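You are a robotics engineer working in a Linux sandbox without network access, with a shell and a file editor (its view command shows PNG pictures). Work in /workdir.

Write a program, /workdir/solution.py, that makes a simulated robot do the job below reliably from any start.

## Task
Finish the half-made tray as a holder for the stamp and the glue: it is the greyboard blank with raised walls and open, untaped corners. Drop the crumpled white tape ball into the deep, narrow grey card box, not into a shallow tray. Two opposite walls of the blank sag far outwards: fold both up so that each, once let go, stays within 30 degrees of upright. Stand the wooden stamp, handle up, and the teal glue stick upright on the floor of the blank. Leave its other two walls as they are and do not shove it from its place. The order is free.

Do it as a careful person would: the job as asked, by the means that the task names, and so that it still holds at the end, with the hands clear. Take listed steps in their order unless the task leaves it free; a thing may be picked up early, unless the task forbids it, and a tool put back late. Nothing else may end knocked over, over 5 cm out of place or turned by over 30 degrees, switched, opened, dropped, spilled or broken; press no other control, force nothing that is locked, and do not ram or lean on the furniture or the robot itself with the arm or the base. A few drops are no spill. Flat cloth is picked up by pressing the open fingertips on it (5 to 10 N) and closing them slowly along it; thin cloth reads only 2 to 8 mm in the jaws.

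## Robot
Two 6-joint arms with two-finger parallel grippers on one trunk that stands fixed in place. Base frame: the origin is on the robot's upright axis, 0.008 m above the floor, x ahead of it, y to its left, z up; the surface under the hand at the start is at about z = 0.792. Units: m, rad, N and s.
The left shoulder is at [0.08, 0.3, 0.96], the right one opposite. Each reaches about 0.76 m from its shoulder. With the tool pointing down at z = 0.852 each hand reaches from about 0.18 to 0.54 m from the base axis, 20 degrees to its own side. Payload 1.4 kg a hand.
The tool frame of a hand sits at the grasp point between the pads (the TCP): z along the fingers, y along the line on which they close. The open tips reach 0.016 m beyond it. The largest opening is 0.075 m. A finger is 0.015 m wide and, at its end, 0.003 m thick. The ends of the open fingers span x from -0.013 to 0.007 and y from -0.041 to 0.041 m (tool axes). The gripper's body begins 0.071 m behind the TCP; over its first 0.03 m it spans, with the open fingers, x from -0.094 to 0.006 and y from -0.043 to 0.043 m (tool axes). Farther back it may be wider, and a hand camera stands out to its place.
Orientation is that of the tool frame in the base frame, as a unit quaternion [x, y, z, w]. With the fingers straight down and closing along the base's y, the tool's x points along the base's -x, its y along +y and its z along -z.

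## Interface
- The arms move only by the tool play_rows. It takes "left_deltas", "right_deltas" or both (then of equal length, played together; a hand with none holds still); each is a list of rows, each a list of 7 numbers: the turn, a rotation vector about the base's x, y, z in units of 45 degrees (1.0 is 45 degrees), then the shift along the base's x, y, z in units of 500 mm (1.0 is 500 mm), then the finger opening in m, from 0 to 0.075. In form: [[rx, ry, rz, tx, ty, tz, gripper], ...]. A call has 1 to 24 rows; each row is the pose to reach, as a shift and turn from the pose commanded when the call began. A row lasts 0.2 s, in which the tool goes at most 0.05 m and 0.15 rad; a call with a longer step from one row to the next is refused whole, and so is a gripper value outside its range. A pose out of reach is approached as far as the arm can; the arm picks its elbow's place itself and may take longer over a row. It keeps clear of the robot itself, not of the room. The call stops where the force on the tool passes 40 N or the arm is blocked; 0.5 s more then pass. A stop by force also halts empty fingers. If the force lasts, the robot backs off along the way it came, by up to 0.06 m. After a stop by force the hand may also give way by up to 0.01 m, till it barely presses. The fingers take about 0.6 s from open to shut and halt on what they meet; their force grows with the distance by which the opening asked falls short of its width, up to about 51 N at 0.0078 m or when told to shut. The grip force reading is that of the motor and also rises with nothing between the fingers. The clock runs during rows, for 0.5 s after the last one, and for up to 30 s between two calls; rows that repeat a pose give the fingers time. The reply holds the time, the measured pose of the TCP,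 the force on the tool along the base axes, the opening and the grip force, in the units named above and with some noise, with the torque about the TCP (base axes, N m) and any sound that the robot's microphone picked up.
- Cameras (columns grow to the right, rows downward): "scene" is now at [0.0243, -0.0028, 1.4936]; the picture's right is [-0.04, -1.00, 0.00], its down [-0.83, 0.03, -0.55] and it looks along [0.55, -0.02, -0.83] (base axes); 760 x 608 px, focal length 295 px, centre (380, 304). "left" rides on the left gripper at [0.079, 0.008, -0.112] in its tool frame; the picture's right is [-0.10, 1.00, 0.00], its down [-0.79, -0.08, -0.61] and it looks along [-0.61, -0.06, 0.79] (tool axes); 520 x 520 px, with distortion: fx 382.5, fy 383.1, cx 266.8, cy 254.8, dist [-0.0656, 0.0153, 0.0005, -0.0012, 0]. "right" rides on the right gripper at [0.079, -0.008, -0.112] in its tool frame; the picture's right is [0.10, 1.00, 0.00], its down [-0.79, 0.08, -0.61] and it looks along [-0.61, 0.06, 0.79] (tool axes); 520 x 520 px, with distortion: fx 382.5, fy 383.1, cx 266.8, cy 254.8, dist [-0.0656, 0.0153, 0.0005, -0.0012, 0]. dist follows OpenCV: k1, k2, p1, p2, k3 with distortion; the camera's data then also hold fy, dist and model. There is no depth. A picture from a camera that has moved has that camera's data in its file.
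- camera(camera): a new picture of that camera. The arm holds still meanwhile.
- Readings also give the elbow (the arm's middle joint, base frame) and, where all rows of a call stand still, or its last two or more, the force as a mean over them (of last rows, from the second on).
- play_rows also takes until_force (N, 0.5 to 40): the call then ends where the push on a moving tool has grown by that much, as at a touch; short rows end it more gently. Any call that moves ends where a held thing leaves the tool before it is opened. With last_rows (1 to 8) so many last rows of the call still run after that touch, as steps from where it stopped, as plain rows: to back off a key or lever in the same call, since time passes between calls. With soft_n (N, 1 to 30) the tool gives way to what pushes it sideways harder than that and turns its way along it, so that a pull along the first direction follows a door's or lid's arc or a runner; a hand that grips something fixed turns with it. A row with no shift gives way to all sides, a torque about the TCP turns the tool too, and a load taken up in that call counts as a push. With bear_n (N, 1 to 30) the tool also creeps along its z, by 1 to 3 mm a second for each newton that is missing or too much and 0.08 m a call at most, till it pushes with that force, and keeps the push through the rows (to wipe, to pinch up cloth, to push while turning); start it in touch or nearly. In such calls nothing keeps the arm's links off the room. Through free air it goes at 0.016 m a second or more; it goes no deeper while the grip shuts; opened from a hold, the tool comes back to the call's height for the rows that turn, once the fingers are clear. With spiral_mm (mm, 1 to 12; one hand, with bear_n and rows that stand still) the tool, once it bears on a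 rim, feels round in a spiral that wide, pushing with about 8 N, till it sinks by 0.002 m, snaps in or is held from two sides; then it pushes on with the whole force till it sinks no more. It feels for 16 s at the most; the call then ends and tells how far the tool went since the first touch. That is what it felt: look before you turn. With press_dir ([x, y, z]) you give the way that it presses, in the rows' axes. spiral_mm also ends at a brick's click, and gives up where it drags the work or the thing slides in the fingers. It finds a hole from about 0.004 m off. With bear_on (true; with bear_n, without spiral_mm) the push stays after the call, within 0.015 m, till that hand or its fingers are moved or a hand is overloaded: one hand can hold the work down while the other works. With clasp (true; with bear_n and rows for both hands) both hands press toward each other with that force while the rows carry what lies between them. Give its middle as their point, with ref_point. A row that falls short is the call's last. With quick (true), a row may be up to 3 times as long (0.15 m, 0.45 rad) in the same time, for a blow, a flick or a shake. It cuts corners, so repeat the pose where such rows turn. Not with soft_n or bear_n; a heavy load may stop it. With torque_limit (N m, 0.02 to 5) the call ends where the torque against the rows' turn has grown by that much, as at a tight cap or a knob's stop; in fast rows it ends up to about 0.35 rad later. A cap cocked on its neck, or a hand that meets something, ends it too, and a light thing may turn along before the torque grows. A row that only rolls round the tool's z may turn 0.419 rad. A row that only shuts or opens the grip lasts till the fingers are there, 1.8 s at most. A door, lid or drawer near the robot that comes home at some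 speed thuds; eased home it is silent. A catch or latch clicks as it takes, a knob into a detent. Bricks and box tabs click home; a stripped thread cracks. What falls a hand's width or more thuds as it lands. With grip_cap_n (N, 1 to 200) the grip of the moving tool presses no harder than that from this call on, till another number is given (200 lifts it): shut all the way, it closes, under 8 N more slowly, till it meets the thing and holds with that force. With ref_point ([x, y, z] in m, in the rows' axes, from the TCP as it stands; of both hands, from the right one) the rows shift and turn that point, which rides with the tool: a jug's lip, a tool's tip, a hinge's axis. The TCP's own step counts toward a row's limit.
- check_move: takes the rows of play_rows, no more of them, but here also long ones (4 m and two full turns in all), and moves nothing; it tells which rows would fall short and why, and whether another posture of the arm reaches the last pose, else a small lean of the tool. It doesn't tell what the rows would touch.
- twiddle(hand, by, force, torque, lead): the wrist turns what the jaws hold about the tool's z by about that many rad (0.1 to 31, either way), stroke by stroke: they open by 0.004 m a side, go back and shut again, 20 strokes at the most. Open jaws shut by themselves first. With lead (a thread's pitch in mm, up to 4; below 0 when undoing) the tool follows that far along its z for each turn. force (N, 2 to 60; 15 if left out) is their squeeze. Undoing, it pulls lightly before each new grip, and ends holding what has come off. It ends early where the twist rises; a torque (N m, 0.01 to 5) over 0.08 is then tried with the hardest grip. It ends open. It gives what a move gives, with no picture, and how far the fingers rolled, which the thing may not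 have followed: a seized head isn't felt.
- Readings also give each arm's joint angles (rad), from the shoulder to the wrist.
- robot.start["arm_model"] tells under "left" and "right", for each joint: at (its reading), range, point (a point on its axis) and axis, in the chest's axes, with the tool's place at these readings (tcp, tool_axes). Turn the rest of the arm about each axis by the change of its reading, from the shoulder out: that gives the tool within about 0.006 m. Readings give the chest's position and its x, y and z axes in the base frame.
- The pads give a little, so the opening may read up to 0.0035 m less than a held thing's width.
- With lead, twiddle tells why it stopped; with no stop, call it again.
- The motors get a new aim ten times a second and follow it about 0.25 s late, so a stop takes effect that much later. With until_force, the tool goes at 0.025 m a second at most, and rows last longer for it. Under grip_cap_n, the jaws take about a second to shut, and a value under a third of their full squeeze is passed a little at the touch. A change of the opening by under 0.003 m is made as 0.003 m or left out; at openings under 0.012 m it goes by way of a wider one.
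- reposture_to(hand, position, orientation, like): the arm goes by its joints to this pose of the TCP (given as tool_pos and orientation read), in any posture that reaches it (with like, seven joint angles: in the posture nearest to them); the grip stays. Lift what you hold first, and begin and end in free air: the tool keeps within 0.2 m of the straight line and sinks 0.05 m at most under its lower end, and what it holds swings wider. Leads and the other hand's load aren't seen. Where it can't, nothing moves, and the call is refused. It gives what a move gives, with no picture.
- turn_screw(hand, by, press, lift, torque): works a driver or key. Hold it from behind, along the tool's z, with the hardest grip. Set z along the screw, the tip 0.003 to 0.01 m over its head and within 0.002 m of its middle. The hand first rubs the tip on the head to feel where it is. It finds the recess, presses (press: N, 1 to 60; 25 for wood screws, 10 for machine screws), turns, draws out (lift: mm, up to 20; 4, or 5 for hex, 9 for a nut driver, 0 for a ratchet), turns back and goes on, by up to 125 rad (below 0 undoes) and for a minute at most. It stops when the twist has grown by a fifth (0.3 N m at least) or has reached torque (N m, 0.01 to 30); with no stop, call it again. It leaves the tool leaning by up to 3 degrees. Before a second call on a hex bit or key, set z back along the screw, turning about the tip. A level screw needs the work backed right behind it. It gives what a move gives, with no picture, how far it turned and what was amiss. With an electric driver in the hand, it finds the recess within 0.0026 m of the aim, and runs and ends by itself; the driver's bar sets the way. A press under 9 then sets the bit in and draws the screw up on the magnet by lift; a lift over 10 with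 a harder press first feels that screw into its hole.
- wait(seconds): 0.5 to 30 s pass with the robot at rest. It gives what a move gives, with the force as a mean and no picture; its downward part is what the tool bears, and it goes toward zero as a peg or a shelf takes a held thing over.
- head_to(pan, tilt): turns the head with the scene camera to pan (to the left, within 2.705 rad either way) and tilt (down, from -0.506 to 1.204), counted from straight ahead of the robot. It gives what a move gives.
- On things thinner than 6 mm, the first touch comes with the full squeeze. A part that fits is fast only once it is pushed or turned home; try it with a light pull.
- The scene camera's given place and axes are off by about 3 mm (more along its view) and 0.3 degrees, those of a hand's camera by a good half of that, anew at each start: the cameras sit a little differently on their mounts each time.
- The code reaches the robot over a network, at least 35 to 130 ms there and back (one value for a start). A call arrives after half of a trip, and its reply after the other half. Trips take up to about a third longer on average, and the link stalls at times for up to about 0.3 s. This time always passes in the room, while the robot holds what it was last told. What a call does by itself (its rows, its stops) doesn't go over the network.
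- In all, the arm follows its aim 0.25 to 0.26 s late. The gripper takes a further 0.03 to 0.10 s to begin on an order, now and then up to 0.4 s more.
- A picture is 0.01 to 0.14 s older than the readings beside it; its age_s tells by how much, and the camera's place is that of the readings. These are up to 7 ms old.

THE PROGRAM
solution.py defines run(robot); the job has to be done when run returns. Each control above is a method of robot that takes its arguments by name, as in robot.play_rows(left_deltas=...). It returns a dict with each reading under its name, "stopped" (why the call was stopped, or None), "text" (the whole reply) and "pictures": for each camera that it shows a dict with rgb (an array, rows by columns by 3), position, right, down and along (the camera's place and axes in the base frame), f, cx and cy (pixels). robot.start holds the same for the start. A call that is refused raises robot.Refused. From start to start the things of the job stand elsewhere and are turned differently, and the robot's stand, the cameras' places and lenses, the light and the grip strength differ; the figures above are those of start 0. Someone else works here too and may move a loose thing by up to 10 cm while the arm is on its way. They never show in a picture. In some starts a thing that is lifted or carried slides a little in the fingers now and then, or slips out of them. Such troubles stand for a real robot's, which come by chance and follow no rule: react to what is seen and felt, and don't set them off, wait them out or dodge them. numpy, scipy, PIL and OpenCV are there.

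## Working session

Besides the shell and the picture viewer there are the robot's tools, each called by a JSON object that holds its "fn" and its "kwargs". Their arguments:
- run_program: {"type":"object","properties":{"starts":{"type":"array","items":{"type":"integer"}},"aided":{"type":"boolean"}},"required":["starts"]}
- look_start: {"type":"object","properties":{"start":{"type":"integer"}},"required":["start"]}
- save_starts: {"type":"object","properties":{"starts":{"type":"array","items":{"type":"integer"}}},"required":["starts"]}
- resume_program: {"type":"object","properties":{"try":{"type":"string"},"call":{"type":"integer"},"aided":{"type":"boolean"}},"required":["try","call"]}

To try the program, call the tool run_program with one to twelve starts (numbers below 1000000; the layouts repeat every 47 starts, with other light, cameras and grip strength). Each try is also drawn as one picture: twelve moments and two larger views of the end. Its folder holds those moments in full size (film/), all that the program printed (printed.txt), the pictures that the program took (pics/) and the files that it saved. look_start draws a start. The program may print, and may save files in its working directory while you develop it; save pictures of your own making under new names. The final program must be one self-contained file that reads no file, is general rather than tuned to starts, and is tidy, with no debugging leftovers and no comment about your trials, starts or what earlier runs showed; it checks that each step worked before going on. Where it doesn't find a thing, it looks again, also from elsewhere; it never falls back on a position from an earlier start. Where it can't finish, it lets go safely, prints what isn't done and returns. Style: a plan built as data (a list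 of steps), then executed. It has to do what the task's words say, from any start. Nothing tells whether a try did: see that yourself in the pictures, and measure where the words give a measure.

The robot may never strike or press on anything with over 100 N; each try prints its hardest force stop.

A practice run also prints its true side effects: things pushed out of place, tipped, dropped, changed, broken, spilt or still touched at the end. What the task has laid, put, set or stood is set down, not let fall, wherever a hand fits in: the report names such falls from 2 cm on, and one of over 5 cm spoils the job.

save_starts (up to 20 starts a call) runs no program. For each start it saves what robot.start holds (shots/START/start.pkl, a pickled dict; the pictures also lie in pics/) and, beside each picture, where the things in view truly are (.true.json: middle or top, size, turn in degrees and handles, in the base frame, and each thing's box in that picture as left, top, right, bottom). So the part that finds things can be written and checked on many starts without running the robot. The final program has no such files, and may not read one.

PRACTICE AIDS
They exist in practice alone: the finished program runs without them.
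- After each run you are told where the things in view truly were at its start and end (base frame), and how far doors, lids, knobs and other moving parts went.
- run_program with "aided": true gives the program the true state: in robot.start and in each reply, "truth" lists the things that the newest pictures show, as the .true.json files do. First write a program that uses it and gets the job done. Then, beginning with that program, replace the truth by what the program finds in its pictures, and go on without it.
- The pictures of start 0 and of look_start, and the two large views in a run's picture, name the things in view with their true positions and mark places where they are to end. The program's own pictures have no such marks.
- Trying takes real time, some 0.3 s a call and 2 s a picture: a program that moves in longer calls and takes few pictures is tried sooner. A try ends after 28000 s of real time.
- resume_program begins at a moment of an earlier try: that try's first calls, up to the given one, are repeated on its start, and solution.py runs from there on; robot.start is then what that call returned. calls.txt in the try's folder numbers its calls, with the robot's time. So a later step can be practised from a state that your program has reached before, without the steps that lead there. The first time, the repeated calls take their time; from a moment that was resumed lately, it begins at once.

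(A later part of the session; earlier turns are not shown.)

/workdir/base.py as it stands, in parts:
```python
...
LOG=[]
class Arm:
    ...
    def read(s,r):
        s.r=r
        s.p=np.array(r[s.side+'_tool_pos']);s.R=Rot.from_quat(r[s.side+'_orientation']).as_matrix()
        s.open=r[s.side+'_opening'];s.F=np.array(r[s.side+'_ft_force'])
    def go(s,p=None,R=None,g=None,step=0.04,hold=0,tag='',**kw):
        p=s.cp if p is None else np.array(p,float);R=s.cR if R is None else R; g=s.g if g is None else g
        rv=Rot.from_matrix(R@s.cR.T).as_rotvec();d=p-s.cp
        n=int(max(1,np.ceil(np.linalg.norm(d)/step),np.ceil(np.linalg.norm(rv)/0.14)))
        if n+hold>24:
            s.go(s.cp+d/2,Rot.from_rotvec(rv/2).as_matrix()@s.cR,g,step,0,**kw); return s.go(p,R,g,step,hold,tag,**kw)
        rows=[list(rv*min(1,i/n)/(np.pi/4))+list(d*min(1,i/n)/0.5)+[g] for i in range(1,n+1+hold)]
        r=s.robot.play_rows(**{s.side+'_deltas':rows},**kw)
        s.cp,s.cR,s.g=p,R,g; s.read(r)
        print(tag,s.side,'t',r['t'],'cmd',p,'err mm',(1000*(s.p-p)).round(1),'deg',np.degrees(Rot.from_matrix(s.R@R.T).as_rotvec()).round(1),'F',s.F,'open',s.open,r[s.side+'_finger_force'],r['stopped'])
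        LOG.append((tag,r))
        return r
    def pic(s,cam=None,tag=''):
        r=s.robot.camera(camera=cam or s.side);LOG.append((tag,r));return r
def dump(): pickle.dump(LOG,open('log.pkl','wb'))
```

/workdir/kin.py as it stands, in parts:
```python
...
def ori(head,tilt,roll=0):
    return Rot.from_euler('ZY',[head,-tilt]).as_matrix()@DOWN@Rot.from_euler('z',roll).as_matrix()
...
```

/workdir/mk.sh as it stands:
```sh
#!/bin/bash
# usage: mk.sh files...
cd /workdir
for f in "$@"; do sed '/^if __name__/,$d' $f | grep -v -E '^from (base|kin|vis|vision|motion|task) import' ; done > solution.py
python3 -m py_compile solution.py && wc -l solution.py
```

{"fn": "run_program", "kwargs": {"starts": [1,2,3,5,6], "aided": true}}

```text
start 1: the program ran to its end; ended at 44 s after 44 calls; force stops 0; side effects: none; picture: runs/007_start1/film.png
truly, at the start (base frame, m): crumpled tape ball middle [0.612, -0.089, 0.833], turned -94.0 degrees; deep card box middle [0.648, 0.157, 0.839], turned 157.0 degrees; blank wall middle [0.605, -0.152, 0.821], turned to 39.2 degrees (shut 0.0, open 90.0); blank wall middle [0.617, -0.027, 0.821], turned to 39.2 degrees (shut 0.0, open 90.0); lot stamp middle [0.579, -0.226, 0.847], turned 176.0 degrees; greyboard blank middle [0.611, -0.089, 0.81], turned -96.0 degrees; glue stick middle [0.636, 0.066, 0.858], turned 121.0 degrees; cream card strip middle [0.591, 0.37, 0.811], turned -94.0 degrees; cream card strip middle [0.598, 0.344, 0.81], turned -94.0 degrees; white card strip middle [0.513, 0.486, 0.81], turned -94.0 degrees; blank wall middle [0.556, -0.084, 0.827], turned to 73.1 degrees (shut 0.0, open 90.0); cream card strip middle [0.663, 0.388, 0.81], turned -94.0 degrees; grey card tray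 middle [0.554, 0.557, 0.827], turned 174.0 degrees; cream card strip middle [0.56, 0.562, 0.812], turned 157.0 degrees; tape roll middle [0.642, -0.506, 0.881], turned to -0.0 degrees (shut 0.0, open 360.0); tape dispenser middle [0.64, -0.537, 0.856], turned -94.0 degrees
truly, at the end (base frame, m): crumpled tape ball middle [0.612, -0.089, 0.833], turned -94.0 degrees; deep card box middle [0.648, 0.157, 0.839], turned 157.0 degrees; blank wall middle [0.605, -0.152, 0.821], turned to 39.2 degrees (shut 0.0, open 90.0); blank wall middle [0.617, -0.027, 0.821], turned to 39.2 degrees (shut 0.0, open 90.0); lot stamp middle [0.579, -0.226, 0.847], turned 176.0 degrees; greyboard blank middle [0.611, -0.089, 0.81], turned -96.0 degrees; glue stick middle [0.636, 0.066, 0.858], turned 121.0 degrees; blank wall middle [0.556, -0.084, 0.827], turned to 73.1 degrees (shut 0.0, open 90.0); blank wall middle [0.665, -0.095, 0.827], turned to 73.1 degrees (shut 0.0, open 90.0); black tape spool middle [0.787, -0.011, 0.83], turned -74.0 degrees; blank wall middle [0.79, 0.042, 0.81], turned to 0.0 degrees (shut 0.0, open 90.0); cream card strip middle [0.598, 0.344, 0.81], turned -94.0 degrees; cream card strip middle [0.591, 0.37, 0.811], turned -94.0 degrees; spoilt blank middle [0.853, 0.004, 0.81], turned -31.0 degrees; tape roll middle [0.642, -0.506, 0.881], turned to -0.0 degrees (shut 0.0, open 360.0); white card strip middle [0.513, 0.486, 0.81], turned -94.0 degrees
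truly, parts that move: blank wall turns from 0 (shut) to 90 (open) degrees: 39.2 at the start, 39.2 to 39.2 on the way, 39.2 at the end; blank wall turns from 0 (shut) to 90 (open) degrees: 39.2 at the start, 39.2 to 39.2 on the way, 39.2 at the end; blank wall turns from 0 (shut) to 90 (open) degrees: 73.1 at the start, 73.1 to 73.1 on the way, 73.1 at the end; tape roll turns from 0 (shut) to 360 (open) degrees: -0 at the start, -0 to -0 on the way, -0 at the end; blank wall turns from 0 (shut) to 90 (open) degrees: 73.1 at the start, 73.1 to 73.1 on the way, 73.1 at the end; blank wall turns from 0 (shut) to 90 (open) degrees: 0 at the start, 0 to 0 on the way, 0 at the end; blank wall turns from 0 (shut) to 90 (open) degrees: 0 at the start, 0 to 0 on the way, 0 at the end
749 0.1 None
 right t 8.3 cmd [ 0.5394 -0.2316  0.934 ] err mm [1.1 1.8 9. ] deg [ 0.2 -0.6 -0. ] F [-1.3 -0.7  1.3] open 0.0749 0.1 None
 right t 9.2 cmd [ 0.5394 -0.2316  0.954 ] err mm [-2.9  0.8 -6.9] deg [-0.1  1.  -0.2] F [-2.  -0.6 -3.8] open 0.0749 0.1 None
 right t 11.1 cmd [ 0.2963 -0.303   0.9744] err mm [1.6 0.7 0. ] deg [ 0.  -0.1 -0.1] F [6.2 0.9 3. ] open 0.0749 0.0 None
 left t 12.1 cmd [0.3936 0.3026 0.9496] err mm [-0.9  0.1 -5.8] deg [0.1 0.9 0. ] F [-2.6  0.4 -2.5] open 0.0749 0.1 None
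 left t 13.9 cmd [ 0.513  -0.0198  0.949 ] err mm [-43.3 118.4   5.4] deg [ 1.   3.  12.7] F [-11.1   6.2  -3.3] open 0.0749 0.0 None
 left t 15.3 cmd [ 0.5865 -0.0717  0.939 ] err mm [-42.7 120.9   2. ] deg [-1.9  5.7 11.6] F [ 2.6 -1.6  1.5] open 0.0749 0.0 None
 left t 16.5 cmd [ 0.5538 -0.0486  0.959 ] err mm [-48.4 117.3 -14.5] deg [-2.5  8.2 10.5] F [-3.4  1.2 -4. ] open 0.0749 0.0 None
 left t 18.2 cmd [0.5619 0.0961 0.959 ] err mm [-40.4 116.1  -4.8] deg [-4.2  5.8 11. ] F [ 3.7 -0.1 -1.2] open 0.0749 0.1 None
 left t 19.4 cmd [0.5989 0.0811 0.939 ] err mm [-42.2 117.7   7.2] deg [-5.7  5.6  9.9] F [1.  0.6 1.7] open 0.0749 0.0 None
 left t 20.8 cmd [0.5703 0.1759 0.959 ] err mm [-46.8 114.7  -7.5] deg [-5.3  5.6 11. ] F [ 2.1  0.3 -1.4] open 0.0749 0.1 None
 left t 21.7 cmd [0.5703 0.1759 0.979 ] err mm [-45.7 114.3  -7.1] deg [-5.2  5.5 10.8] F [-0.4  0.6 -3. ] open 0.0749 0.0 None
 left t 23.9 cmd [0.2936 0.3026 0.9796] err mm [-38.8 112.7   1.5] deg [ 1.3  3.4 12.6] F [4.1 1.4 1.5] open 0.0749 0.1 None
 right t 25.9 cmd [ 0.5  -0.12  1.  ] err mm [-1.5 -2.4 -0.4] deg [0.4 0.1 0.5] F [-9.7 -4.5 -5.2] open 0.0749 0.0 None
 left t 28.9 cmd [0.4 0.1 1.1] err mm [-46.2 115.5  -1.8] deg [1.4 9.5 9.7] F [-5.2 -0.5 -6.3] open 0.0749 0.1 None
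 right t 30.7 cmd [ 0.5  -0.12  1.  ] err mm [ 1.7 -1.5  0.8] deg [ 0.2 -0.3  0.1] F [2.1 0.6 0.9] open 0.0 40.1 None
 right t 33.8 cmd [ 0.5  -0.12  1.  ] err mm [ 1.  -1.2 -3.2] deg [-0.2  0.5  0.2] F [8.  2.4 1.8] open 0.0 40.1 None
 right t 36.0 cmd [ 0.5  -0.12  1.  ] err mm [ 0.8 -0.3 -3.8] deg [-0.3  0.6  0.3] F [-0.9 -0.9  0.3] open 0.0749 0.1 None
 right t 39.0 cmd [ 0.5  -0.12  1.  ] err mm [ 0.3 -1.   2.1] deg [ 0.8 -0.4 -0.6] F [4.9 1.6 3.4] open 0.0749 0.0 None
 right t 42.0 cmd [ 0.5  -0.12  1.  ] err mm [ 1.2 -0.6 -5.7] deg [ 0.1  0.7 -0.3] F [-1.2 -0.8 -2.1] open 0.0749 0.0 None
 right t 43.8 cmd [ 0.5  -0.12  1.  ] err mm [ 0.2 -0.1 -5.6] deg [-0.2  0.8 -0.1] F [-1.2 -1.1 -1.1] open 0.0 41.6 None

start 2: the program ran to its end; ended at 26 s after 29 calls; force stops 0; side effects: none; picture: runs/007_start2/film.png
truly, at the start (base frame, m): crumpled tape ball middle [0.597, 0.044, 0.831], turned -83.0 degrees; deep card box middle [0.605, 0.259, 0.838], turned -115.0 degrees; blank wall middle [0.601, -0.019, 0.819], turned to 39.2 degrees (shut 0.0, open 90.0); blank wall middle [0.591, 0.106, 0.819], turned to 39.2 degrees (shut 0.0, open 90.0); lot stamp middle [0.637, -0.122, 0.845], turned -50.0 degrees; greyboard blank middle [0.596, 0.044, 0.808], turned -85.0 degrees; glue stick middle [0.584, 0.351, 0.856], turned 154.0 degrees; cream card strip middle [0.507, 0.468, 0.808], turned -83.0 degrees; cream card strip middle [0.495, 0.492, 0.809], turned -83.0 degrees; cream card strip middle [0.563, 0.523, 0.808], turned -83.0 degrees; white card strip middle [0.517, 0.566, 0.809], turned -83.0 degrees; blank wall middle [0.542, 0.039, 0.825], turned to 73.1 degrees (shut 0.0, open 90.0); tape roll middle [0.701, -0.36, 0.88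], turned to -0.0 degrees (shut 0.0, open 360.0); tape dispenser middle [0.704, -0.392, 0.855], turned -83.0 degrees; tape strip end middle [0.71, -0.441, 0.891], turned -83.0 degrees; tape strip middle [0.714, -0.471, 0.891], turned -83.0 degrees
truly, at the end (base frame, m): crumpled tape ball middle [0.597, 0.044, 0.831], turned -83.0 degrees; deep card box middle [0.605, 0.259, 0.838], turned -115.0 degrees; blank wall middle [0.601, -0.019, 0.819], turned to 39.2 degrees (shut 0.0, open 90.0); blank wall middle [0.591, 0.106, 0.819], turned to 39.2 degrees (shut 0.0, open 90.0); lot stamp middle [0.637, -0.122, 0.845], turned -50.0 degrees; greyboard blank middle [0.596, 0.044, 0.808], turned -85.0 degrees; glue stick middle [0.584, 0.351, 0.856], turned 154.0 degrees; white card strip middle [0.397, 0.593, 0.808], turned -83.0 degrees; grey card tray middle [0.258, -0.566, 0.684], turned 19.0 degrees; white card strip middle [0.517, 0.566, 0.809], turned -83.0 degrees; blank wall middle [0.542, 0.039, 0.825], turned to 73.1 degrees (shut 0.0, open 90.0); grey card tray middle [0.317, -0.636, 0.658], turned -92.0 degrees; grey card tray middle [0.282, -0.617, 0.638], turned 53.0 degrees; grey card tray middle [0.426, 0.67, 0.826], turned -175.0 degrees; grey card tray middle [0.184, -0.572, 0.622], turned -47.0 degrees; tape roll middle [0.701, -0.36, 0.88], turned to -0.0 degrees (shut 0.0, open 360.0)
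truly, parts that move: blank wall turns from 0 (shut) to 90 (open) degrees: 39.2 at the start, 39.2 to 39.2 on the way, 39.2 at the end; blank wall turns from 0 (shut) to 90 (open) degrees: 39.2 at the start, 39.2 to 39.2 on the way, 39.2 at the end; blank wall turns from 0 (shut) to 90 (open) degrees: 73.1 at the start, 73.1 to 73.1 on the way, 73.1 at the end; tape roll turns from 0 (shut) to 360 (open) degrees: -0 at the start, -0 to -0 on the way, -0 at the end; blank wall turns from 0 (shut) to 90 (open) degrees: 73.1 at the start, 73.1 to 73.1 on the way, 73.1 at the end; blank wall turns from 0 (shut) to 90 (open) degrees: 0 at the start, 0 to 0 on the way, 0 at the end; blank wall turns from 0 (shut) to 90 (open) degrees: 0 at the start, 0 to 0 on the way, 0 at the end; blank wall turns from 0 (shut) to 90 (open) degrees: -0.1 at the start, -0.1 to -0.1 on the way, -0.1 at the end
 right t 1.0 cmd [ 0.3971 -0.3014  0.9441] err mm [-1.9  0.4 -5.3] deg [-0.   0.8  0.1] F [-0.8 -0.7 -1.8] open 0.075 0.2 None
 right t 3.0 cmd [ 0.495  -0.0208  0.948 ] err mm [-22.5 -57.4   3.5] deg [ 0.   1.3 -6.8] F [-3.6 -1.8 -0.5] open 0.075 0.1 None
 right t 4.4 cmd [0.5708 0.0278 0.898 ] err mm [-23.5 -60.6  -9. ] deg [ 0.6  3.9 -6. ] F [ 2.8  0.7 -0.6] open 0.075 0.0 None
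 right t 5.7 cmd [0.5371 0.0062 0.958 ] err mm [-20.5 -57.    1. ] deg [ 2.   3.4 -5.4] F [3.6 1.9 1.7] open 0.075 0.1 None
 right t 7.6 cmd [ 0.5606 -0.1456  0.958 ] err mm [-21.2 -58.1 -10.9] deg [ 2.5  3.4 -6. ] F [-3.3 -0.5 -4.2] open 0.075 0.2 None
 right t 8.8 cmd [ 0.5988 -0.1338  0.933 ] err mm [-19.4 -59.2   8.4] deg [ 3.4  1.9 -5.3] F [ 0.9 -0.2  2. ] open 0.075 0.1 None
 right t 9.7 cmd [ 0.5988 -0.1338  0.953 ] err mm [-23.2 -59.9  -6.5] deg [ 3.   3.5 -5.2] F [-7.7 -1.2 -2.7] open 0.075 0.1 None
 right t 12.1 cmd [ 0.2971 -0.3014  0.9741] err mm [-17.4 -57.   -0.7] deg [-0.2  1.5 -6.8] F [ 5.6 -0.5  2. ] open 0.075 0.0 None
 left t 13.1 cmd [0.3965 0.3    0.945 ] err mm [-2.2 -0.7 -5.7] deg [ 0.   0.8 -0.1] F [ 1.3  0.3 -2.6] open 0.075 0.0 None
 left t 15.1 cmd [0.4877 0.0957 0.948 ] err mm [ 1.9 -1.7  1.9] deg [-0.2 -0.2  0.2] F [ 5.9 -1.9  2.2] open 0.075 0.0 None
 left t 16.6 cmd [0.5689 0.0569 0.938 ] err mm [ 0.6 -1.3  1.9] deg [-0.2  0.2  0.1] F [ 2.7 -1.7  1. ] open 0.075 0.1 None
 left t 17.8 cmd [0.5328 0.0742 0.958 ] err mm [ 0.9 -1.3 -4.6] deg [-0.1  0.6  0. ] F [ 3.9 -2.2  0.1] open 0.075 0.0 None
 left t 20.1 cmd [0.5044 0.3433 0.958 ] err mm [ 1.2  0.9 -3.7] deg [0.3 0.  0.3] F [3.3 0.5 0.3] open 0.075 0.1 None
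 left t 21.5 cmd [0.5442 0.3471 0.938 ] err mm [-0.6  0.7  6.9] deg [ 0.2 -0.7  0.1] F [-0.5 -0.3  0.8] open 0.075 0.1 None
 left t 23.0 cmd [0.5252 0.265  0.958 ] err mm [-1.8  1.1  2. ] deg [-0.  -0.4  0.1] F [-7.   1.1 -2.2] open 0.075 0.1 None
 left t 23.9 cmd [0.5252 0.265  0.978 ] err mm [-2.1  0.4 -1.4] deg [ 0.   0.1 -0. ] F [-4.7  1.  -3. ] open 0.075 0.0 None
 left t 25.7 cmd [0.2965 0.3    0.975 ] err mm [ 1.  -0.2 -0.5] deg [ 0.  -0.   0.2] F [ 5.9 -0.9  1.5] open 0.075 0.0 None

start 3: the program ran to its end; ended at 25 s after 29 calls; force stops 0; side effects: none; picture: runs/007_start3/film.png
truly, at the start (base frame, m): crumpled tape ball middle [0.59, -0.085, 0.818], turned -95.0 degrees; deep card box middle [0.631, 0.054, 0.824], turned -160.0 degrees; blank wall middle [0.581, -0.147, 0.806], turned to 39.2 degrees (shut 0.0, open 90.0); blank wall middle [0.597, -0.023, 0.806], turned to 39.2 degrees (shut 0.0, open 90.0); lot stamp middle [0.616, -0.273, 0.831], turned -136.0 degrees; greyboard blank middle [0.589, -0.085, 0.795], turned -97.0 degrees; glue stick middle [0.501, 0.025, 0.842], turned 7.0 degrees; cream card strip middle [0.583, 0.375, 0.796], turned -95.0 degrees; cream card strip middle [0.59, 0.349, 0.794], turned -95.0 degrees; white card strip middle [0.508, 0.494, 0.794], turned -95.0 degrees; blank wall middle [0.535, -0.078, 0.811], turned to 73.1 degrees (shut 0.0, open 90.0); tape roll middle [0.608, -0.502, 0.866], turned to -0.0 degrees (shut 0.0, open 360.0); cream card strip middle [0.656, 0.391, 0.794], turned -95.0 degrees; tape dispenser middle [0.605, -0.534, 0.841], turned -95.0 degrees; grey card tray middle [0.552, 0.563, 0.812], turned 173.0 degrees; cream card strip middle [0.558, 0.568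, 0.796], turned 156.0 degrees
truly, at the end (base frame, m): crumpled tape ball middle [0.59, -0.085, 0.818], turned -95.0 degrees; deep card box middle [0.631, 0.054, 0.824], turned -160.0 degrees; blank wall middle [0.581, -0.147, 0.806], turned to 39.2 degrees (shut 0.0, open 90.0); blank wall middle [0.597, -0.023, 0.806], turned to 39.2 degrees (shut 0.0, open 90.0); lot stamp middle [0.616, -0.273, 0.831], turned -136.0 degrees; greyboard blank middle [0.589, -0.085, 0.795], turned -97.0 degrees; glue stick middle [0.501, 0.025, 0.842], turned 7.0 degrees; white card strip middle [0.508, 0.494, 0.794], turned -95.0 degrees; blank wall middle [0.535, -0.078, 0.811], turned to 73.1 degrees (shut 0.0, open 90.0); cream card strip middle [0.583, 0.375, 0.796], turned -95.0 degrees; cream card strip middle [0.59, 0.349, 0.794], turned -95.0 degrees; grey card tray middle [0.552, 0.563, 0.812], turned 173.0 degrees; tape roll middle [0.608, -0.502, 0.866], turned to -0.0 degrees (shut 0.0, open 360.0); cream card strip middle [0.558, 0.568, 0.796], turned 156.0 degrees; white card strip middle [0.62, 0.443, 0.795], turned -95.0 degrees; tape dispenser middle [0.605, -0.534, 0.841], turned -95.0 degrees
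truly, parts that move: blank wall turns from 0 (shut) to 90 (open) degrees: 39.2 at the start, 39.2 to 39.2 on the way, 39.2 at the end; blank wall turns from 0 (shut) to 90 (open) degrees: 39.2 at the start, 39.2 to 39.2 on the way, 39.2 at the end; blank wall turns from 0 (shut) to 90 (open) degrees: 73.1 at the start, 73.1 to 73.1 on the way, 73.1 at the end; tape roll turns from 0 (shut) to 360 (open) degrees: -0 at the start, -0 to -0 on the way, -0 at the end; blank wall turns from 0 (shut) to 90 (open) degrees: 73.1 at the start, 73.1 to 73.1 on the way, 73.1 at the end; blank wall turns from 0 (shut) to 90 (open) degrees: 0 at the start, 0 to 0 on the way, 0 at the end; blank wall turns from 0 (shut) to 90 (open) degrees: 0 at the start, 0 to 0 on the way, 0 at the end; blank wall turns from 0 (shut) to 90 (open) degrees: -0.1 at the start, -0.1 to -0.1 on the way, -0.1 at the end
 right t 1.0 cmd [ 0.3968 -0.3022  0.9444] err mm [-2.5 -0.1 -3.6] deg [0.1 0.8 0.1] F [-0.7  0.2 -1.9] open 0.075 0.1 None
 right t 2.8 cmd [ 0.4778 -0.1302  0.934 ] err mm [-1.9 -0.5  3.6] deg [ 0.3 -0.2 -0.2] F [-7.9 -3.6 -2.1] open 0.075 0.0 None
 right t 4.2 cmd [ 0.5612 -0.0963  0.884 ] err mm [2.1 0.1 9.3] deg [ 0.2 -0.4  0. ] F [-0.6 -0.9  1.6] open 0.075 0.1 None
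 right t 5.5 cmd [ 0.5242 -0.1114  0.944 ] err mm [2.7 0.9 4. ] deg [ 0.1 -0.3 -0. ] F [4.7 2.2 1.1] open 0.075 0.1 None
 right t 7.3 cmd [ 0.5361 -0.2769  0.944 ] err mm [-1.9 -1.3 -2.5] deg [-0.3  0.2  0. ] F [-3.4  0.2 -1.9] open 0.075 0.0 None
 right t 8.6 cmd [ 0.576  -0.2749  0.919 ] err mm [-0.2 -1.5  6.2] deg [-0.1 -0.5  0. ] F [-0.1 -1.1  1.5] open 0.075 0.2 None
 right t 9.4 cmd [ 0.576  -0.2749  0.939 ] err mm [-3.2 -1.1 -8.3] deg [-0.2  0.9  0.1] F [-0.9 -0.4 -3.2] open 0.075 0.0 None
 right t 11.6 cmd [ 0.2968 -0.3022  0.9744] err mm [3.  0.3 0.1] deg [ 0.1 -0.  -0.1] F [4.5 0.9 0.8] open 0.075 0.1 None
 left t 12.5 cmd [0.3921 0.2993 0.9509] err mm [-0.4 -0.5 -5.8] deg [ 0.   0.9 -0.1] F [-3.7  1.2 -3.1] open 0.075 0.1 None
 left t 14.5 cmd [ 0.492  -0.0144  0.934 ] err mm [-25.4  80.2   7.1] deg [0.9 2.2 9. ] F [-8.6  5.5 -2.9] open 0.075 0.1 None
 left t 15.9 cmd [ 0.5647 -0.0673  0.924 ] err mm [-25.4  80.    5.7] deg [-1.1  4.4  8. ] F [-0.8 -0.1  0.3] open 0.075 0.2 None
 left t 17.2 cmd [ 0.5324 -0.0438  0.944 ] err mm [-24.9  78.7  -4.5] deg [-2.2  5.5  7.1] F [-2.3  1.2 -2.4] open 0.075 0.0 None
 left t 18.8 cmd [0.4331 0.0673 0.944 ] err mm [-23.1  75.    3.4] deg [-2.7  4.2  7.7] F [ 3.2 -1.4  0.9] open 0.075 0.1 None
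 left t 20.1 cmd [0.4671 0.0462 0.924 ] err mm [-25.   77.8   9.7] deg [-3.4  4.5  6.8] F [ 0.6 -0.1  2. ] open 0.075 0.1 None
 left t 21.5 cmd [0.5575 0.0857 0.944 ] err mm [-28.5  75.1   5.6] deg [-3.1  3.8  7.3] F [-4.3  0.9 -1.6] open 0.075 0.0 None
 left t 22.4 cmd [0.5575 0.0857 0.964 ] err mm [-27.4  75.1   4.9] deg [-3.1  3.8  7.3] F [-6.1 -0.5 -2.4] open 0.075 0.0 None
 left t 25.0 cmd [0.2921 0.2993 0.9809] err mm [-22.2  77.5   5.5] deg [0.6 2.  8.8] F [5.  1.5 2.6] open 0.075 0.1 None

start 5: the program ran to its end; ended at 26 s after 29 calls; force stops 0; side effects: none; picture: runs/007_start5/film.png
truly, at the start (base frame, m): crumpled tape ball middle [0.569, -0.008, 0.823], turned -90.0 degrees; deep card box middle [0.612, 0.227, 0.829], turned 3.0 degrees; blank wall middle [0.565, -0.071, 0.811], turned to 39.2 degrees (shut 0.0, open 90.0); blank wall middle [0.57, 0.054, 0.811], turned to 39.2 degrees (shut 0.0, open 90.0); lot stamp middle [0.657, -0.152, 0.837], turned -111.0 degrees; greyboard blank middle [0.568, -0.008, 0.8], turned -92.0 degrees; glue stick middle [0.601, 0.115, 0.848], turned -83.0 degrees; cream card strip middle [0.522, 0.449, 0.801], turned -90.0 degrees; tape roll middle [0.622, -0.422, 0.871], turned to -0.0 degrees (shut 0.0, open 360.0); cream card strip middle [0.593, 0.471, 0.8], turned -90.0 degrees; white card strip middle [0.437, 0.561, 0.8], turned -90.0 degrees; white card strip middle [0.553, 0.52, 0.801], turned -90.0 degrees; tape dispenser middle [0.622, -0.454, 0.846], turned -90.0 degrees; blank wall middle [0.513, -0.006, 0.817], turned to 73.1 degrees (shut 0.0, open 90.0); grey card tray middle [0.753, 0.33, 0.82], turned -117.0 degrees; blank wall middle [0.622, -0.011, 0.817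], turned to 73.1 degrees (shut 0.0, open 90.0)
truly, at the end (base frame, m): crumpled tape ball middle [0.569, -0.008, 0.823], turned -90.0 degrees; deep card box middle [0.612, 0.227, 0.829], turned 3.0 degrees; blank wall middle [0.565, -0.071, 0.811], turned to 39.2 degrees (shut 0.0, open 90.0); blank wall middle [0.57, 0.054, 0.811], turned to 39.2 degrees (shut 0.0, open 90.0); lot stamp middle [0.657, -0.152, 0.837], turned -111.0 degrees; greyboard blank middle [0.568, -0.008, 0.8], turned -92.0 degrees; glue stick middle [0.601, 0.115, 0.848], turned -83.0 degrees; white card strip middle [0.437, 0.561, 0.8], turned -90.0 degrees; tape roll middle [0.622, -0.422, 0.871], turned to -0.0 degrees (shut 0.0, open 360.0); cream card strip middle [0.593, 0.471, 0.8], turned -90.0 degrees; tape dispenser middle [0.622, -0.454, 0.846], turned -90.0 degrees; blank wall middle [0.513, -0.006, 0.817], turned to 73.1 degrees (shut 0.0, open 90.0); grey card tray middle [0.475, 0.634, 0.817], turned 178.0 degrees; cream card strip middle [0.48, 0.639, 0.802], turned 161.0 degrees
truly, parts that move: blank wall turns from 0 (shut) to 90 (open) degrees: 39.2 at the start, 39.2 to 39.2 on the way, 39.2 at the end; blank wall turns from 0 (shut) to 90 (open) degrees: 39.2 at the start, 39.2 to 39.2 on the way, 39.2 at the end; tape roll turns from 0 (shut) to 360 (open) degrees: -0 at the start, -0 to -0 on the way, -0 at the end; blank wall turns from 0 (shut) to 90 (open) degrees: 73.1 at the start, 73.1 to 73.1 on the way, 73.1 at the end; blank wall turns from 0 (shut) to 90 (open) degrees: 73.1 at the start, 73.1 to 73.1 on the way, 73.1 at the end; blank wall turns from 0 (shut) to 90 (open) degrees: 0 at the start, 0 to 0 on the way, 0 at the end; blank wall turns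 from 0 (shut) to 90 (open) degrees: 0 at the start, 0 to 0 on the way, 0 at the end; blank wall turns from 0 (shut) to 90 (open) degrees: -0.1 at the start, -0.1 to -0.1 on the way, -0.1 at the end
 right t 1.0 cmd [ 0.3933 -0.2975  0.944 ] err mm [-1.  -0.5 -4.8] deg [ 0.1  0.8 -0.1] F [-0.4  0.1 -2.9] open 0.075 0.1 None
 right t 3.4 cmd [ 0.464  -0.0678  0.939 ] err mm [-0.8 -1.9  3.8] deg [ 0.7 -0.4 -0.5] F [-11.7  -6.6  -3.8] open 0.075 0.1 None
 right t 5.0 cmd [ 0.542 -0.023  0.889] err mm [ 1.6 -0.6  7.2] deg [ 0.5 -0.4 -0. ] F [-3.  -2.4  0.2] open 0.075 0.0 None
 right t 6.3 cmd [ 0.5073 -0.0429  0.949 ] err mm [ 2.  -0.9 -1.7] deg [ 0.2 -0.1 -0.2] F [8.4 4.4 2.6] open 0.075 0.1 None
 right t 8.0 cmd [ 0.5794 -0.1712  0.949 ] err mm [-2.4 -1.2  2.6] deg [ 0.1 -0.4 -0.2] F [-1.6 -0.8 -1. ] open 0.075 0.2 None
 right t 9.3 cmd [ 0.6182 -0.1616  0.924 ] err mm [ 0.7 -0.6  6.4] deg [ 0.2 -0.5 -0.1] F [-4.6 -0.9 -0.8] open 0.075 0.0 None
 right t 10.2 cmd [ 0.6182 -0.1616  0.944 ] err mm [-0.1 -1.3 -2.8] deg [-0.   0.2 -0.1] F [-5.   0.1 -3.7] open 0.075 0.1 None
 right t 12.7 cmd [ 0.2933 -0.2975  0.974 ] err mm [2.5 1.9 0.7] deg [ 0.2 -0.1 -0. ] F [6.6 0.3 2.3] open 0.075 0.0 None
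 left t 13.7 cmd [0.3975 0.3008 0.9445] err mm [-0.9  0.3 -5.3] deg [-0.1  0.8  0.1] F [-4.5 -0.6 -2.7] open 0.075 0.1 None
 left t 16.0 cmd [0.4654 0.0542 0.939 ] err mm [-0.9 -0.6  5.1] deg [-0.7 -0.2  0.2] F [-11.6   7.2  -3.5] open 0.075 0.2 None
 left t 17.5 cmd [0.5423 0.0076 0.929 ] err mm [-0.2  1.1 -2.6] deg [-0.   0.4 -0.2] F [11.  -6.8  3. ] open 0.075 0.1 None
 left t 18.8 cmd [0.5081 0.0283 0.949 ] err mm [ 2.2 -1.2 -0.2] deg [-0.   0.3 -0.1] F [ 4.6 -1.5  2.9] open 0.075 0.1 None
 left t 20.2 cmd [0.5253 0.1409 0.949 ] err mm [ 0.9  0.6 -4.9] deg [ 0.2  0.5 -0.2] F [ 5.1 -3.3 -1.1] open 0.075 0.0 None
 left t 21.5 cmd [0.5632 0.1279 0.929 ] err mm [1.1 0.1 9.8] deg [-0.3 -0.9 -0.1] F [0.1 0.  1.9] open 0.075 0.0 None
 left t 23.0 cmd [0.5327 0.2375 0.949 ] err mm [-0.9  1.3 -6.9] deg [ 0.2  0.8 -0.1] F [ 0.   0.8 -1.3] open 0.075 0.0 None
 left t 23.9 cmd [0.5327 0.2375 0.969 ] err mm [-1.   0.1 -7.3] deg [ 0.2  0.8 -0.2] F [-5.3  1.1 -3.5] open 0.075 0.0 None
 left t 25.9 cmd [0.2975 0.3008 0.9745] err mm [ 2.  -0.6  0.1] deg [-0.2 -0.2 -0.2] F [ 1.5 -1.2  1.2] open 0.075 0.1 None

start 6: the program ran to its end; ended at 28 s after 29 calls; force stops 0; side effects: none; picture: runs/007_start6/film.png
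truly, at the start (base frame, m): crumpled tape ball middle [0.609, 0.005, 0.823], turned -89.0 degrees; deep card box middle [0.662, 0.208, 0.829], turned 79.0 degrees; blank wall middle [0.607, -0.057, 0.811], turned to 39.2 degrees (shut 0.0, open 90.0); blank wall middle [0.609, 0.068, 0.811], turned to 39.2 degrees (shut 0.0, open 90.0); lot stamp middle [0.581, -0.162, 0.836], turned -50.0 degrees; greyboard blank middle [0.608, 0.005, 0.8], turned -91.0 degrees; glue stick middle [0.581, 0.301, 0.847], turned -9.0 degrees; cream card strip middle [0.558, 0.436, 0.8], turned -89.0 degrees; cream card strip middle [0.549, 0.461, 0.801], turned -89.0 degrees; white card strip middle [0.461, 0.57, 0.8], turned -89.0 degrees; tape roll middle [0.675, -0.407, 0.871], turned to -0.0 degrees (shut 0.0, open 360.0); cream card strip middle [0.619, 0.485, 0.8], turned -89.0 degrees; white card strip middle [0.577, 0.533, 0.8], turned -89.0 degrees; tape dispenser middle [0.675, -0.439, 0.846], turned -89.0 degrees; tape strip end middle [0.676, -0.488, 0.882], turned -89.0 degrees; blank wall middle [0.553, 0.006, 0.817], turned to 73.1 degrees (shut 0.0, open 90.0)
truly, at the end (base frame, m): crumpled tape ball middle [0.609, 0.005, 0.823], turned -89.0 degrees; deep card box middle [0.662, 0.208, 0.829], turned 79.0 degrees; blank wall middle [0.607, -0.057, 0.811], turned to 39.2 degrees (shut 0.0, open 90.0); blank wall middle [0.609, 0.068, 0.811], turned to 39.2 degrees (shut 0.0, open 90.0); lot stamp middle [0.581, -0.162, 0.836], turned -50.0 degrees; greyboard blank middle [0.608, 0.005, 0.8], turned -91.0 degrees; glue stick middle [0.581, 0.301, 0.847], turned -9.0 degrees; cream card strip middle [0.549, 0.461, 0.801], turned -89.0 degrees; cream card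 strip middle [0.558, 0.436, 0.8], turned -89.0 degrees; grey card tray middle [0.214, -0.571, 0.676], turned 13.0 degrees; tape roll middle [0.675, -0.407, 0.871], turned to -0.0 degrees (shut 0.0, open 360.0); cream card strip middle [0.619, 0.485, 0.8], turned -89.0 degrees; grey card tray middle [0.497, 0.645, 0.817], turned 179.0 degrees; cream card strip middle [0.502, 0.65, 0.802], turned 162.0 degrees; tape dispenser middle [0.675, -0.439, 0.846], turned -89.0 degrees; tape strip end middle [0.676, -0.488, 0.882], turned -89.0 degrees
truly, parts that move: blank wall turns from 0 (shut) to 90 (open) degrees: 39.2 at the start, 39.2 to 39.2 on the way, 39.2 at the end; blank wall turns from 0 (shut) to 90 (open) degrees: 39.2 at the start, 39.2 to 39.2 on the way, 39.2 at the end; tape roll turns from 0 (shut) to 360 (open) degrees: -0 at the start, -0 to -0 on the way, -0 at the end; blank wall turns from 0 (shut) to 90 (open) degrees: 73.1 at the start, 73.1 to 73.1 on the way, 73.1 at the end; blank wall turns from 0 (shut) to 90 (open) degrees: 73.1 at the start, 73.1 to 73.1 on the way, 73.1 at the end; blank wall turns from 0 (shut) to 90 (open) degrees: 0 at the start, 0 to 0 on the way, 0 at the end; blank wall turns from 0 (shut) to 90 (open) degrees: 0 at the start, 0 to 0 on the way, 0 at the end; blank wall turns from 0 (shut) to 90 (open) degrees: -0.1 at the start, -0.1 to -0.1 on the way, -0.1 at the end
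 right t 1.0 cmd [ 0.3979 -0.3001  0.9439] err mm [-0.9 -0.3 -4.2] deg [-0.   0.9 -0. ] F [-2.9  1.  -3.5] open 0.0749 0.1 None
 right t 3.2 cmd [ 0.5031 -0.0534  0.939 ] err mm [ -9.1 -30.9  -3.6] deg [ 0.4 -0.4 -4.1] F [-11.2  -5.3  -3.6] open 0.0749 0.1 None
 right t 4.8 cmd [ 0.5818 -0.0096  0.889 ] err mm [-16.6 -37.3  -8.3] deg [ 0.2  2.4 -3.9] F [ 2.2  1.3 -0.4] open 0.0749 0.0 None
 right t 6.2 cmd [ 0.5468 -0.029   0.949 ] err mm [-15.3 -34.2  -7.8] deg [ 1.   2.5 -3.5] F [4.8 2.3 0.9] open 0.0749 0.1 None
 right t 8.1 cmd [ 0.5037 -0.1825  0.949 ] err mm [-15.9 -31.   -5. ] deg [ 1.5  1.7 -3.7] F [5. 2. 1.] open 0.0749 0.0 None
 right t 9.5 cmd [ 0.5423 -0.1722  0.924 ] err mm [-16.3 -32.3   4.9] deg [ 2.   1.1 -3.2] F [2.  0.5 2.2] open 0.0749 0.1 None
 right t 10.5 cmd [ 0.5423 -0.1722  0.944 ] err mm [-21.4 -33.7 -12.8] deg [ 1.7  3.  -3.3] F [-3.7  0.4 -3.6] open 0.0749 0.1 None
 right t 12.6 cmd [ 0.2979 -0.3001  0.9739] err mm [-10.7 -34.9  -3.9] deg [-0.1  1.1 -3.9] F [ 2.8 -0.1  0.7] open 0.0749 0.0 None
 left t 13.6 cmd [0.3978 0.2997 0.9456] err mm [-1.8 -0.7 -7.5] deg [0.  0.8 0. ] F [-1.1 -0.8 -2.9] open 0.0749 0.1 None
 left t 15.7 cmd [0.5023 0.0619 0.939 ] err mm [-1.2 29.1  1. ] deg [-0.9 -1.4  4.1] F [-8.7  3.5 -4.3] open 0.0749 0.1 None
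 left t 17.3 cmd [0.5816 0.0192 0.929 ] err mm [-15.7  35.2  -4.2] deg [-0.   2.2  3.6] F [ 7.  -2.4  2. ] open 0.0749 0.0 None
 left t 18.7 cmd [0.5464 0.0382 0.949 ] err mm [-16.6  33.8  -3.1] deg [-0.9  2.5  3.3] F [ 4.4 -1.9  1. ] open 0.0749 0.0 None
 left t 21.1 cmd [0.501  0.3008 0.949 ] err mm [-11.9  36.3  -2.6] deg [-1.6  1.1  3.6] F [ 2.7 -0.4 -0.7] open 0.0749 0.0 None
 left t 22.5 cmd [0.541  0.3009 0.929 ] err mm [-15.6  35.5   4.9] deg [-2.1  0.5  3.1] F [-0.6  1.2  2.2] open 0.0749 0.1 None
 left t 24.1 cmd [0.5829 0.2201 0.949 ] err mm [-18.1  32.7   3. ] deg [-1.7  1.   3.2] F [-6.3  0.6 -2.3] open 0.0749 0.0 None
 left t 25.1 cmd [0.5829 0.2201 0.969 ] err mm [-16.3  32.6   3. ] deg [-1.7  1.   3.2] F [-9.7  1.1 -4.2] open 0.0749 0.0 None
 left t 27.4 cmd [0.2978 0.2997 0.9756] err mm [-13.   30.6   0.3] deg [0.3 0.9 3.8] F [6.  0.2 2.7] open 0.0749 0.1 None
```

```bash
cd /workdir; python3 -c "
import pickle,cv2,numpy as np
for s in (1,2,3,6):
  L=pickle.load(open(f'runs/007_start{s}/log.pkl','rb'))
  std=set(L[1][1].keys())|{'taken','arm_model'}
  for t,r in L[1:]:
    ex=[k for k in r if k not in std and 'allow' not in k]
    if ex: print(s,{k:r[k] for k in ex},r['left_joint angles'],r['right_joint angles'],r['left_tool_pos'],r['right_tool_pos'])
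L=pickle.load(open(f'runs/007_start1/log.pkl','rb'))
ims=[list(r['pictures'].values())[0]['rgb'][::-1,::-1,::-1] for t,r in L if t=='g']
ims+=[r['pictures']['right']['rgb'][::-1,::-1,::-1] for t,r in L if 'right' in r['pictures']][5:6]
cv2.imwrite('pics/m.png',np.vstack([np.hstack(ims[:4]),np.hstack(ims[4:8])]))
"
```

```text
1 {'left hand out of reach, approached as far as the arm can': 'row 6 (row 6: joint 4 at its end (1 is at the shoulder); short by 0.008 m and 0.017 rad)'} [0.45, 0.937, 0.0, 0.543, 1.541, 1.567, 0.058] [-0.007, 0.038, 0.0, 1.808, 1.295, 1.576, -0.005] [0.4697, 0.0986, 0.9544] [0.2977, -0.3026, 0.9744]
1 {'left_mean force': [-3.2, -0.04, -3.32], 'right_mean force': [-1.51, -1.18, -0.44]} [-0.014, 0.005, 0.0, 1.431, 1.426, 0.806, -0.976] [0.422, 0.517, 0.0, 1.126, 1.009, 1.775, 0.372] [0.3538, 0.2156, 1.0983] [0.5017, -0.1215, 1.0008]
1 {'left_mean force': [-3.01, -0.56, -3.16], 'right_mean force': [-0.41, -0.51, -0.21]} [-0.014, 0.005, 0.0, 1.431, 1.426, 0.806, -0.976] [0.361, 0.298, 0.0, 1.534, 0.824, 1.747, 1.881] [0.3538, 0.2156, 1.0983] [0.5008, -0.1203, 0.9962]
1 {'left_mean force': [-3.38, -0.1, -3.34], 'right_mean force': [0.23, -0.54, -1.15]} [-0.014, 0.005, 0.0, 1.431, 1.426, 0.806, -0.976] [0.559, 0.473, 0.0, 1.293, 0.935, 1.836, -1.07] [0.3538, 0.2155, 1.0983] [0.5002, -0.1201, 0.9944]
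2 {'right hand out of reach, approached as far as the arm can': 'row 7 (row 7: joint 4 at its end (1 is at the shoulder); short by 0.024 m and 0.052 rad)'} [0.005, 0.466, 0.0, 1.63, 1.047, 1.578, -0.005] [0.487, 0.97, 0.0, 0.49, 1.525, 1.566, 0.037] [0.3965, 0.2998, 0.885] [0.4725, -0.0782, 0.9515]
3 {'left hand out of reach, approached as far as the arm can': 'row 7 (row 7: joint 4 at its end (1 is at the shoulder); short by 0.008 m and 0.017 rad)'} [0.518, 1.002, 0.0, 0.475, 1.532, 1.569, 0.045] [-0.005, 0.042, 0.0, 1.805, 1.293, 1.574, -0.005] [0.4666, 0.0658, 0.9411] [0.2997, -0.3019, 0.9745]
6 {'right hand out of reach, approached as far as the arm can': 'row 7 (row 7: joint 4 at its end (1 is at the shoulder); short by 0.038 m and 0.07 rad)'} [0.005, 0.464, 0.0, 1.628, 1.044, 1.578, -0.003] [0.459, 1.025, 0.0, 0.454, 1.48, 1.571, 0.024] [0.3978, 0.2994, 0.8856] [0.494, -0.0843, 0.9354]
6 {'left hand out of reach, approached as far as the arm can': 'row 7 (row 7: joint 4 at its end (1 is at the shoulder); short by 0.035 m and 0.07 rad)'} [0.442, 1.026, 0.0, 0.431, 1.48, 1.571, 0.019] [-0.131, 0.019, 0.0, 1.848, 1.288, 1.581, -0.068] [0.5011, 0.091, 0.94] [0.2872, -0.335, 0.9701]
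```

View /workdir/pics/m.png

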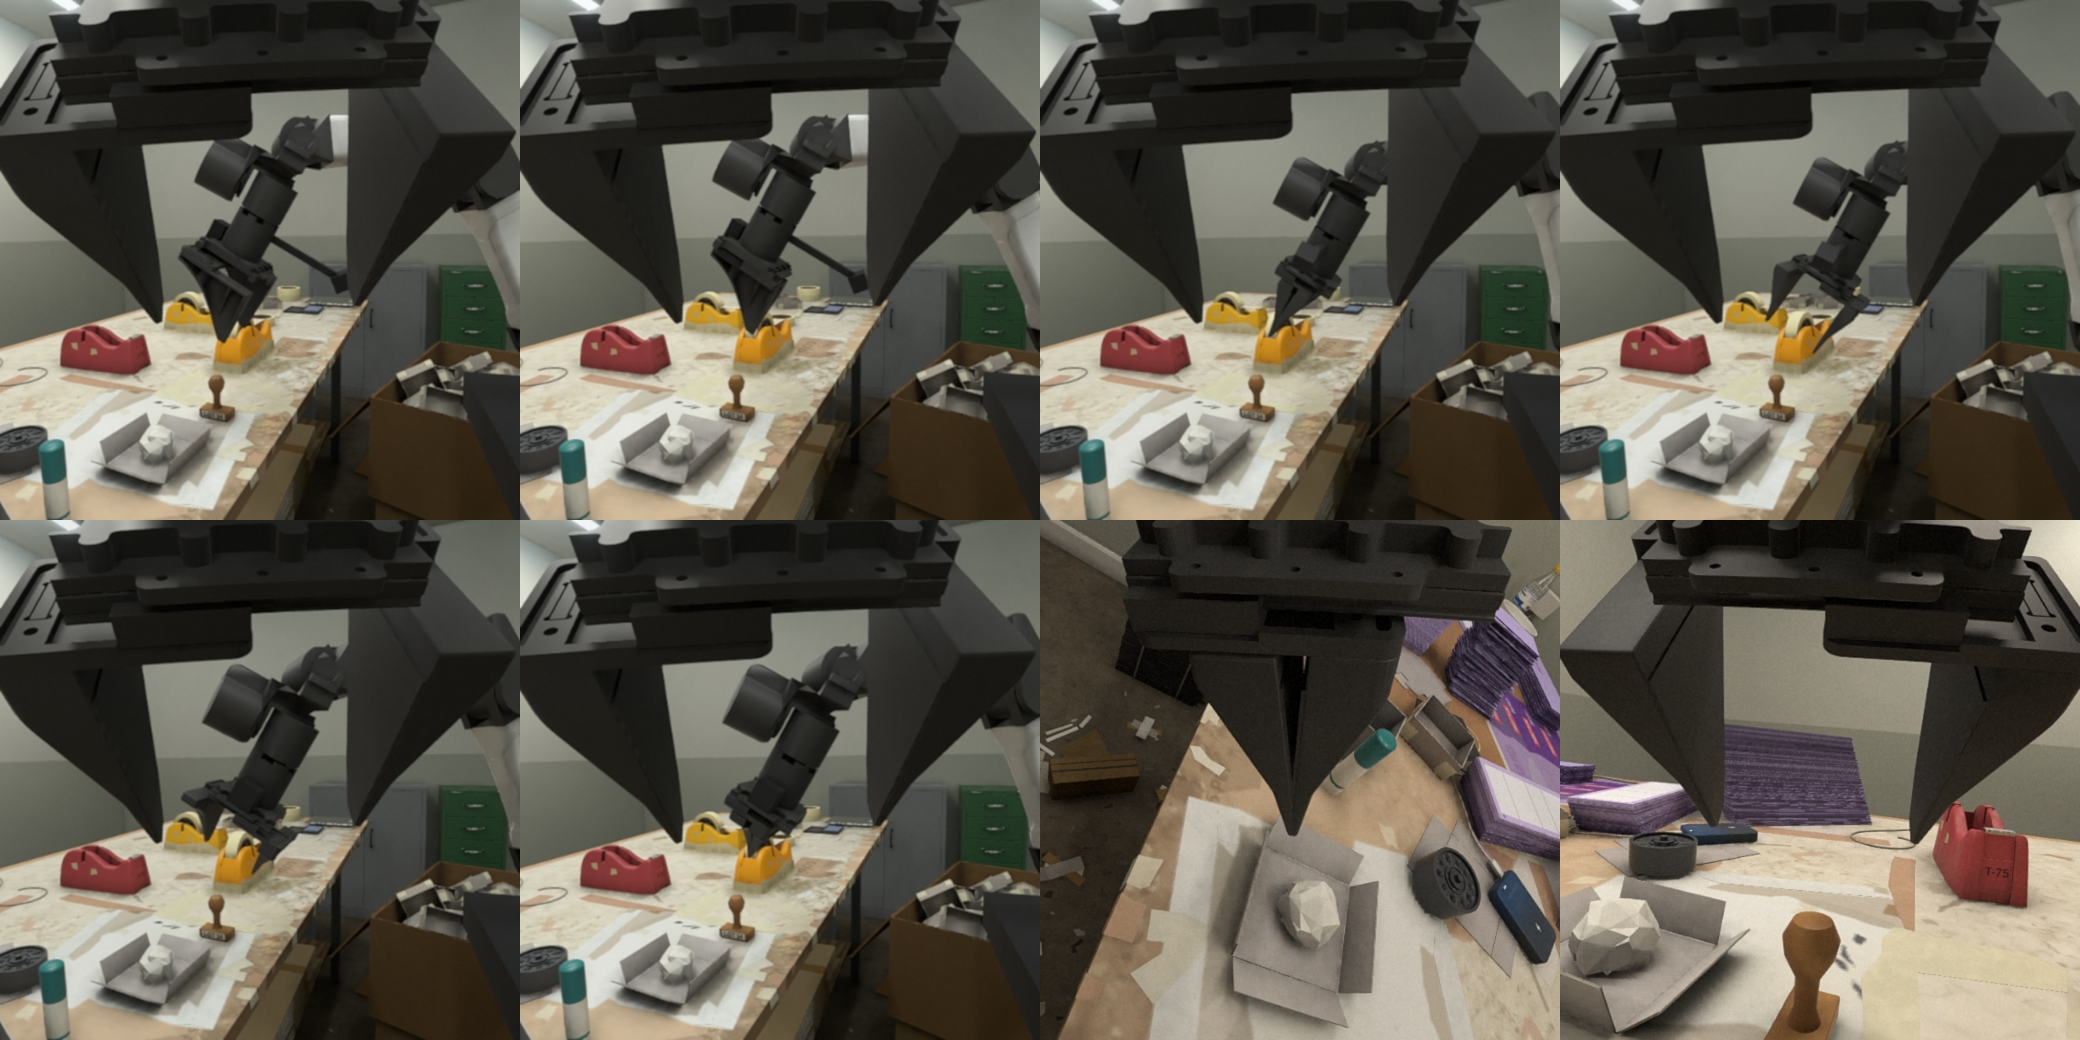

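```bash
cd /workdir; python3 - <<'E'
s=open('base.py').read()
s=s.replace("        print(tag,s.side,'t'","        say(tag,s.side,'t'").replace("LOG=[]","LOG=[]\ndef say(*a): print(*a,file=open('out.txt','a'))")
s=s.replace("        LOG.append((tag,r))\n        return r\n    def pic","        r['cmd']=(s.side,p,R);LOG.append((tag,r))\n        return r\n    def pic")
open('base.py','w').write(s)
E
cat > exp3.py <<'E'
from base import *
def state(r):
    T={t['name']:t for t in r['truth']};b=T.get('greyboard blank')
    say('      blank',b and (b['centre'],b['yaw'],b['tilt']),[(t['pivot'][:2],t['now']) for t in r['truth'] if t['name']=='blank wall' and t['now']>5])
def run(robot):
    LOG.append(('start',robot.start))
    T={t['name']:t for t in robot.start['truth']}
    Z=np.array([0,0,1.])
    b=np.array(T['greyboard blank']['centre']);yaw=np.radians(T['greyboard blank']['yaw']+90)
    ex=np.array([np.cos(yaw),np.sin(yaw),0]);ey=np.cross(Z,ex)
    A=Arm(robot,'right')
    def fine(p,R=None,g=None,n=3,**kw):
        A.go(p+A.off,R,g,step=0.02,**kw)
        for i in range(n):
            if np.linalg.norm(A.p-p)<0.002:break
            A.off=np.clip(A.off+(p-A.p),-.012,.012);A.go(p+A.off)
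    A.off=np.zeros(3)
    A.go(A.cp+[0,0,0.06])
    R=ori(yaw,np.radians(28))
    A.go(b+0.11*Z,R)
    fine(b+0.025*Z)
    A.go(g=0,hold=2,grip_cap_n=8)
    A.go(b+0.12*Z,ori(yaw,np.radians(35)));A.pic()
    A.go(b+0.12*Z-0.25*ey-0.05*ex);A.go(b+0.035*Z-0.25*ey-0.05*ex);A.go(g=0.075,hold=2);A.go(A.cp+0.08*Z)
    A.go(b+0.08*Z-0.10*ey,R,g=0.0)
    fine(b+0.022*Z-0.10*ey);state(A.pic())
    for y,z in((-.08,.022),(-.07,.024),(-.06,.028),(-.052,.03),(-.075,.03),(-.045,.03),(-.075,.03),(-.035,.03),(-.075,.03)):
        fine(b+z*Z+y*ey,n=2);state(A.r);state(A.pic(tag='g'))
    A.go(A.cp+0.08*Z)
    rng=np.random.default_rng(0)
    p0=np.array([0.5,-0.2,0.95])
    for i in range(40):
        sc=[0.04,0.01,0.004,0.004][i%4]
        p=(p0 if i%4==0 else A.cp)+rng.uniform(-sc,sc,3)
        Rr=Rot.from_rotvec(rng.uniform(-sc,sc,3)*4).as_matrix()@(ori(0.2,0.7) if i%4==0 else A.cR)
        A.go(p,Rr,step=0.02,tag='r')
    state(A.pic('scene'))
    dump()
E
./mk.sh kin.py base.py exp3.py
```

```text
94 solution.py
```

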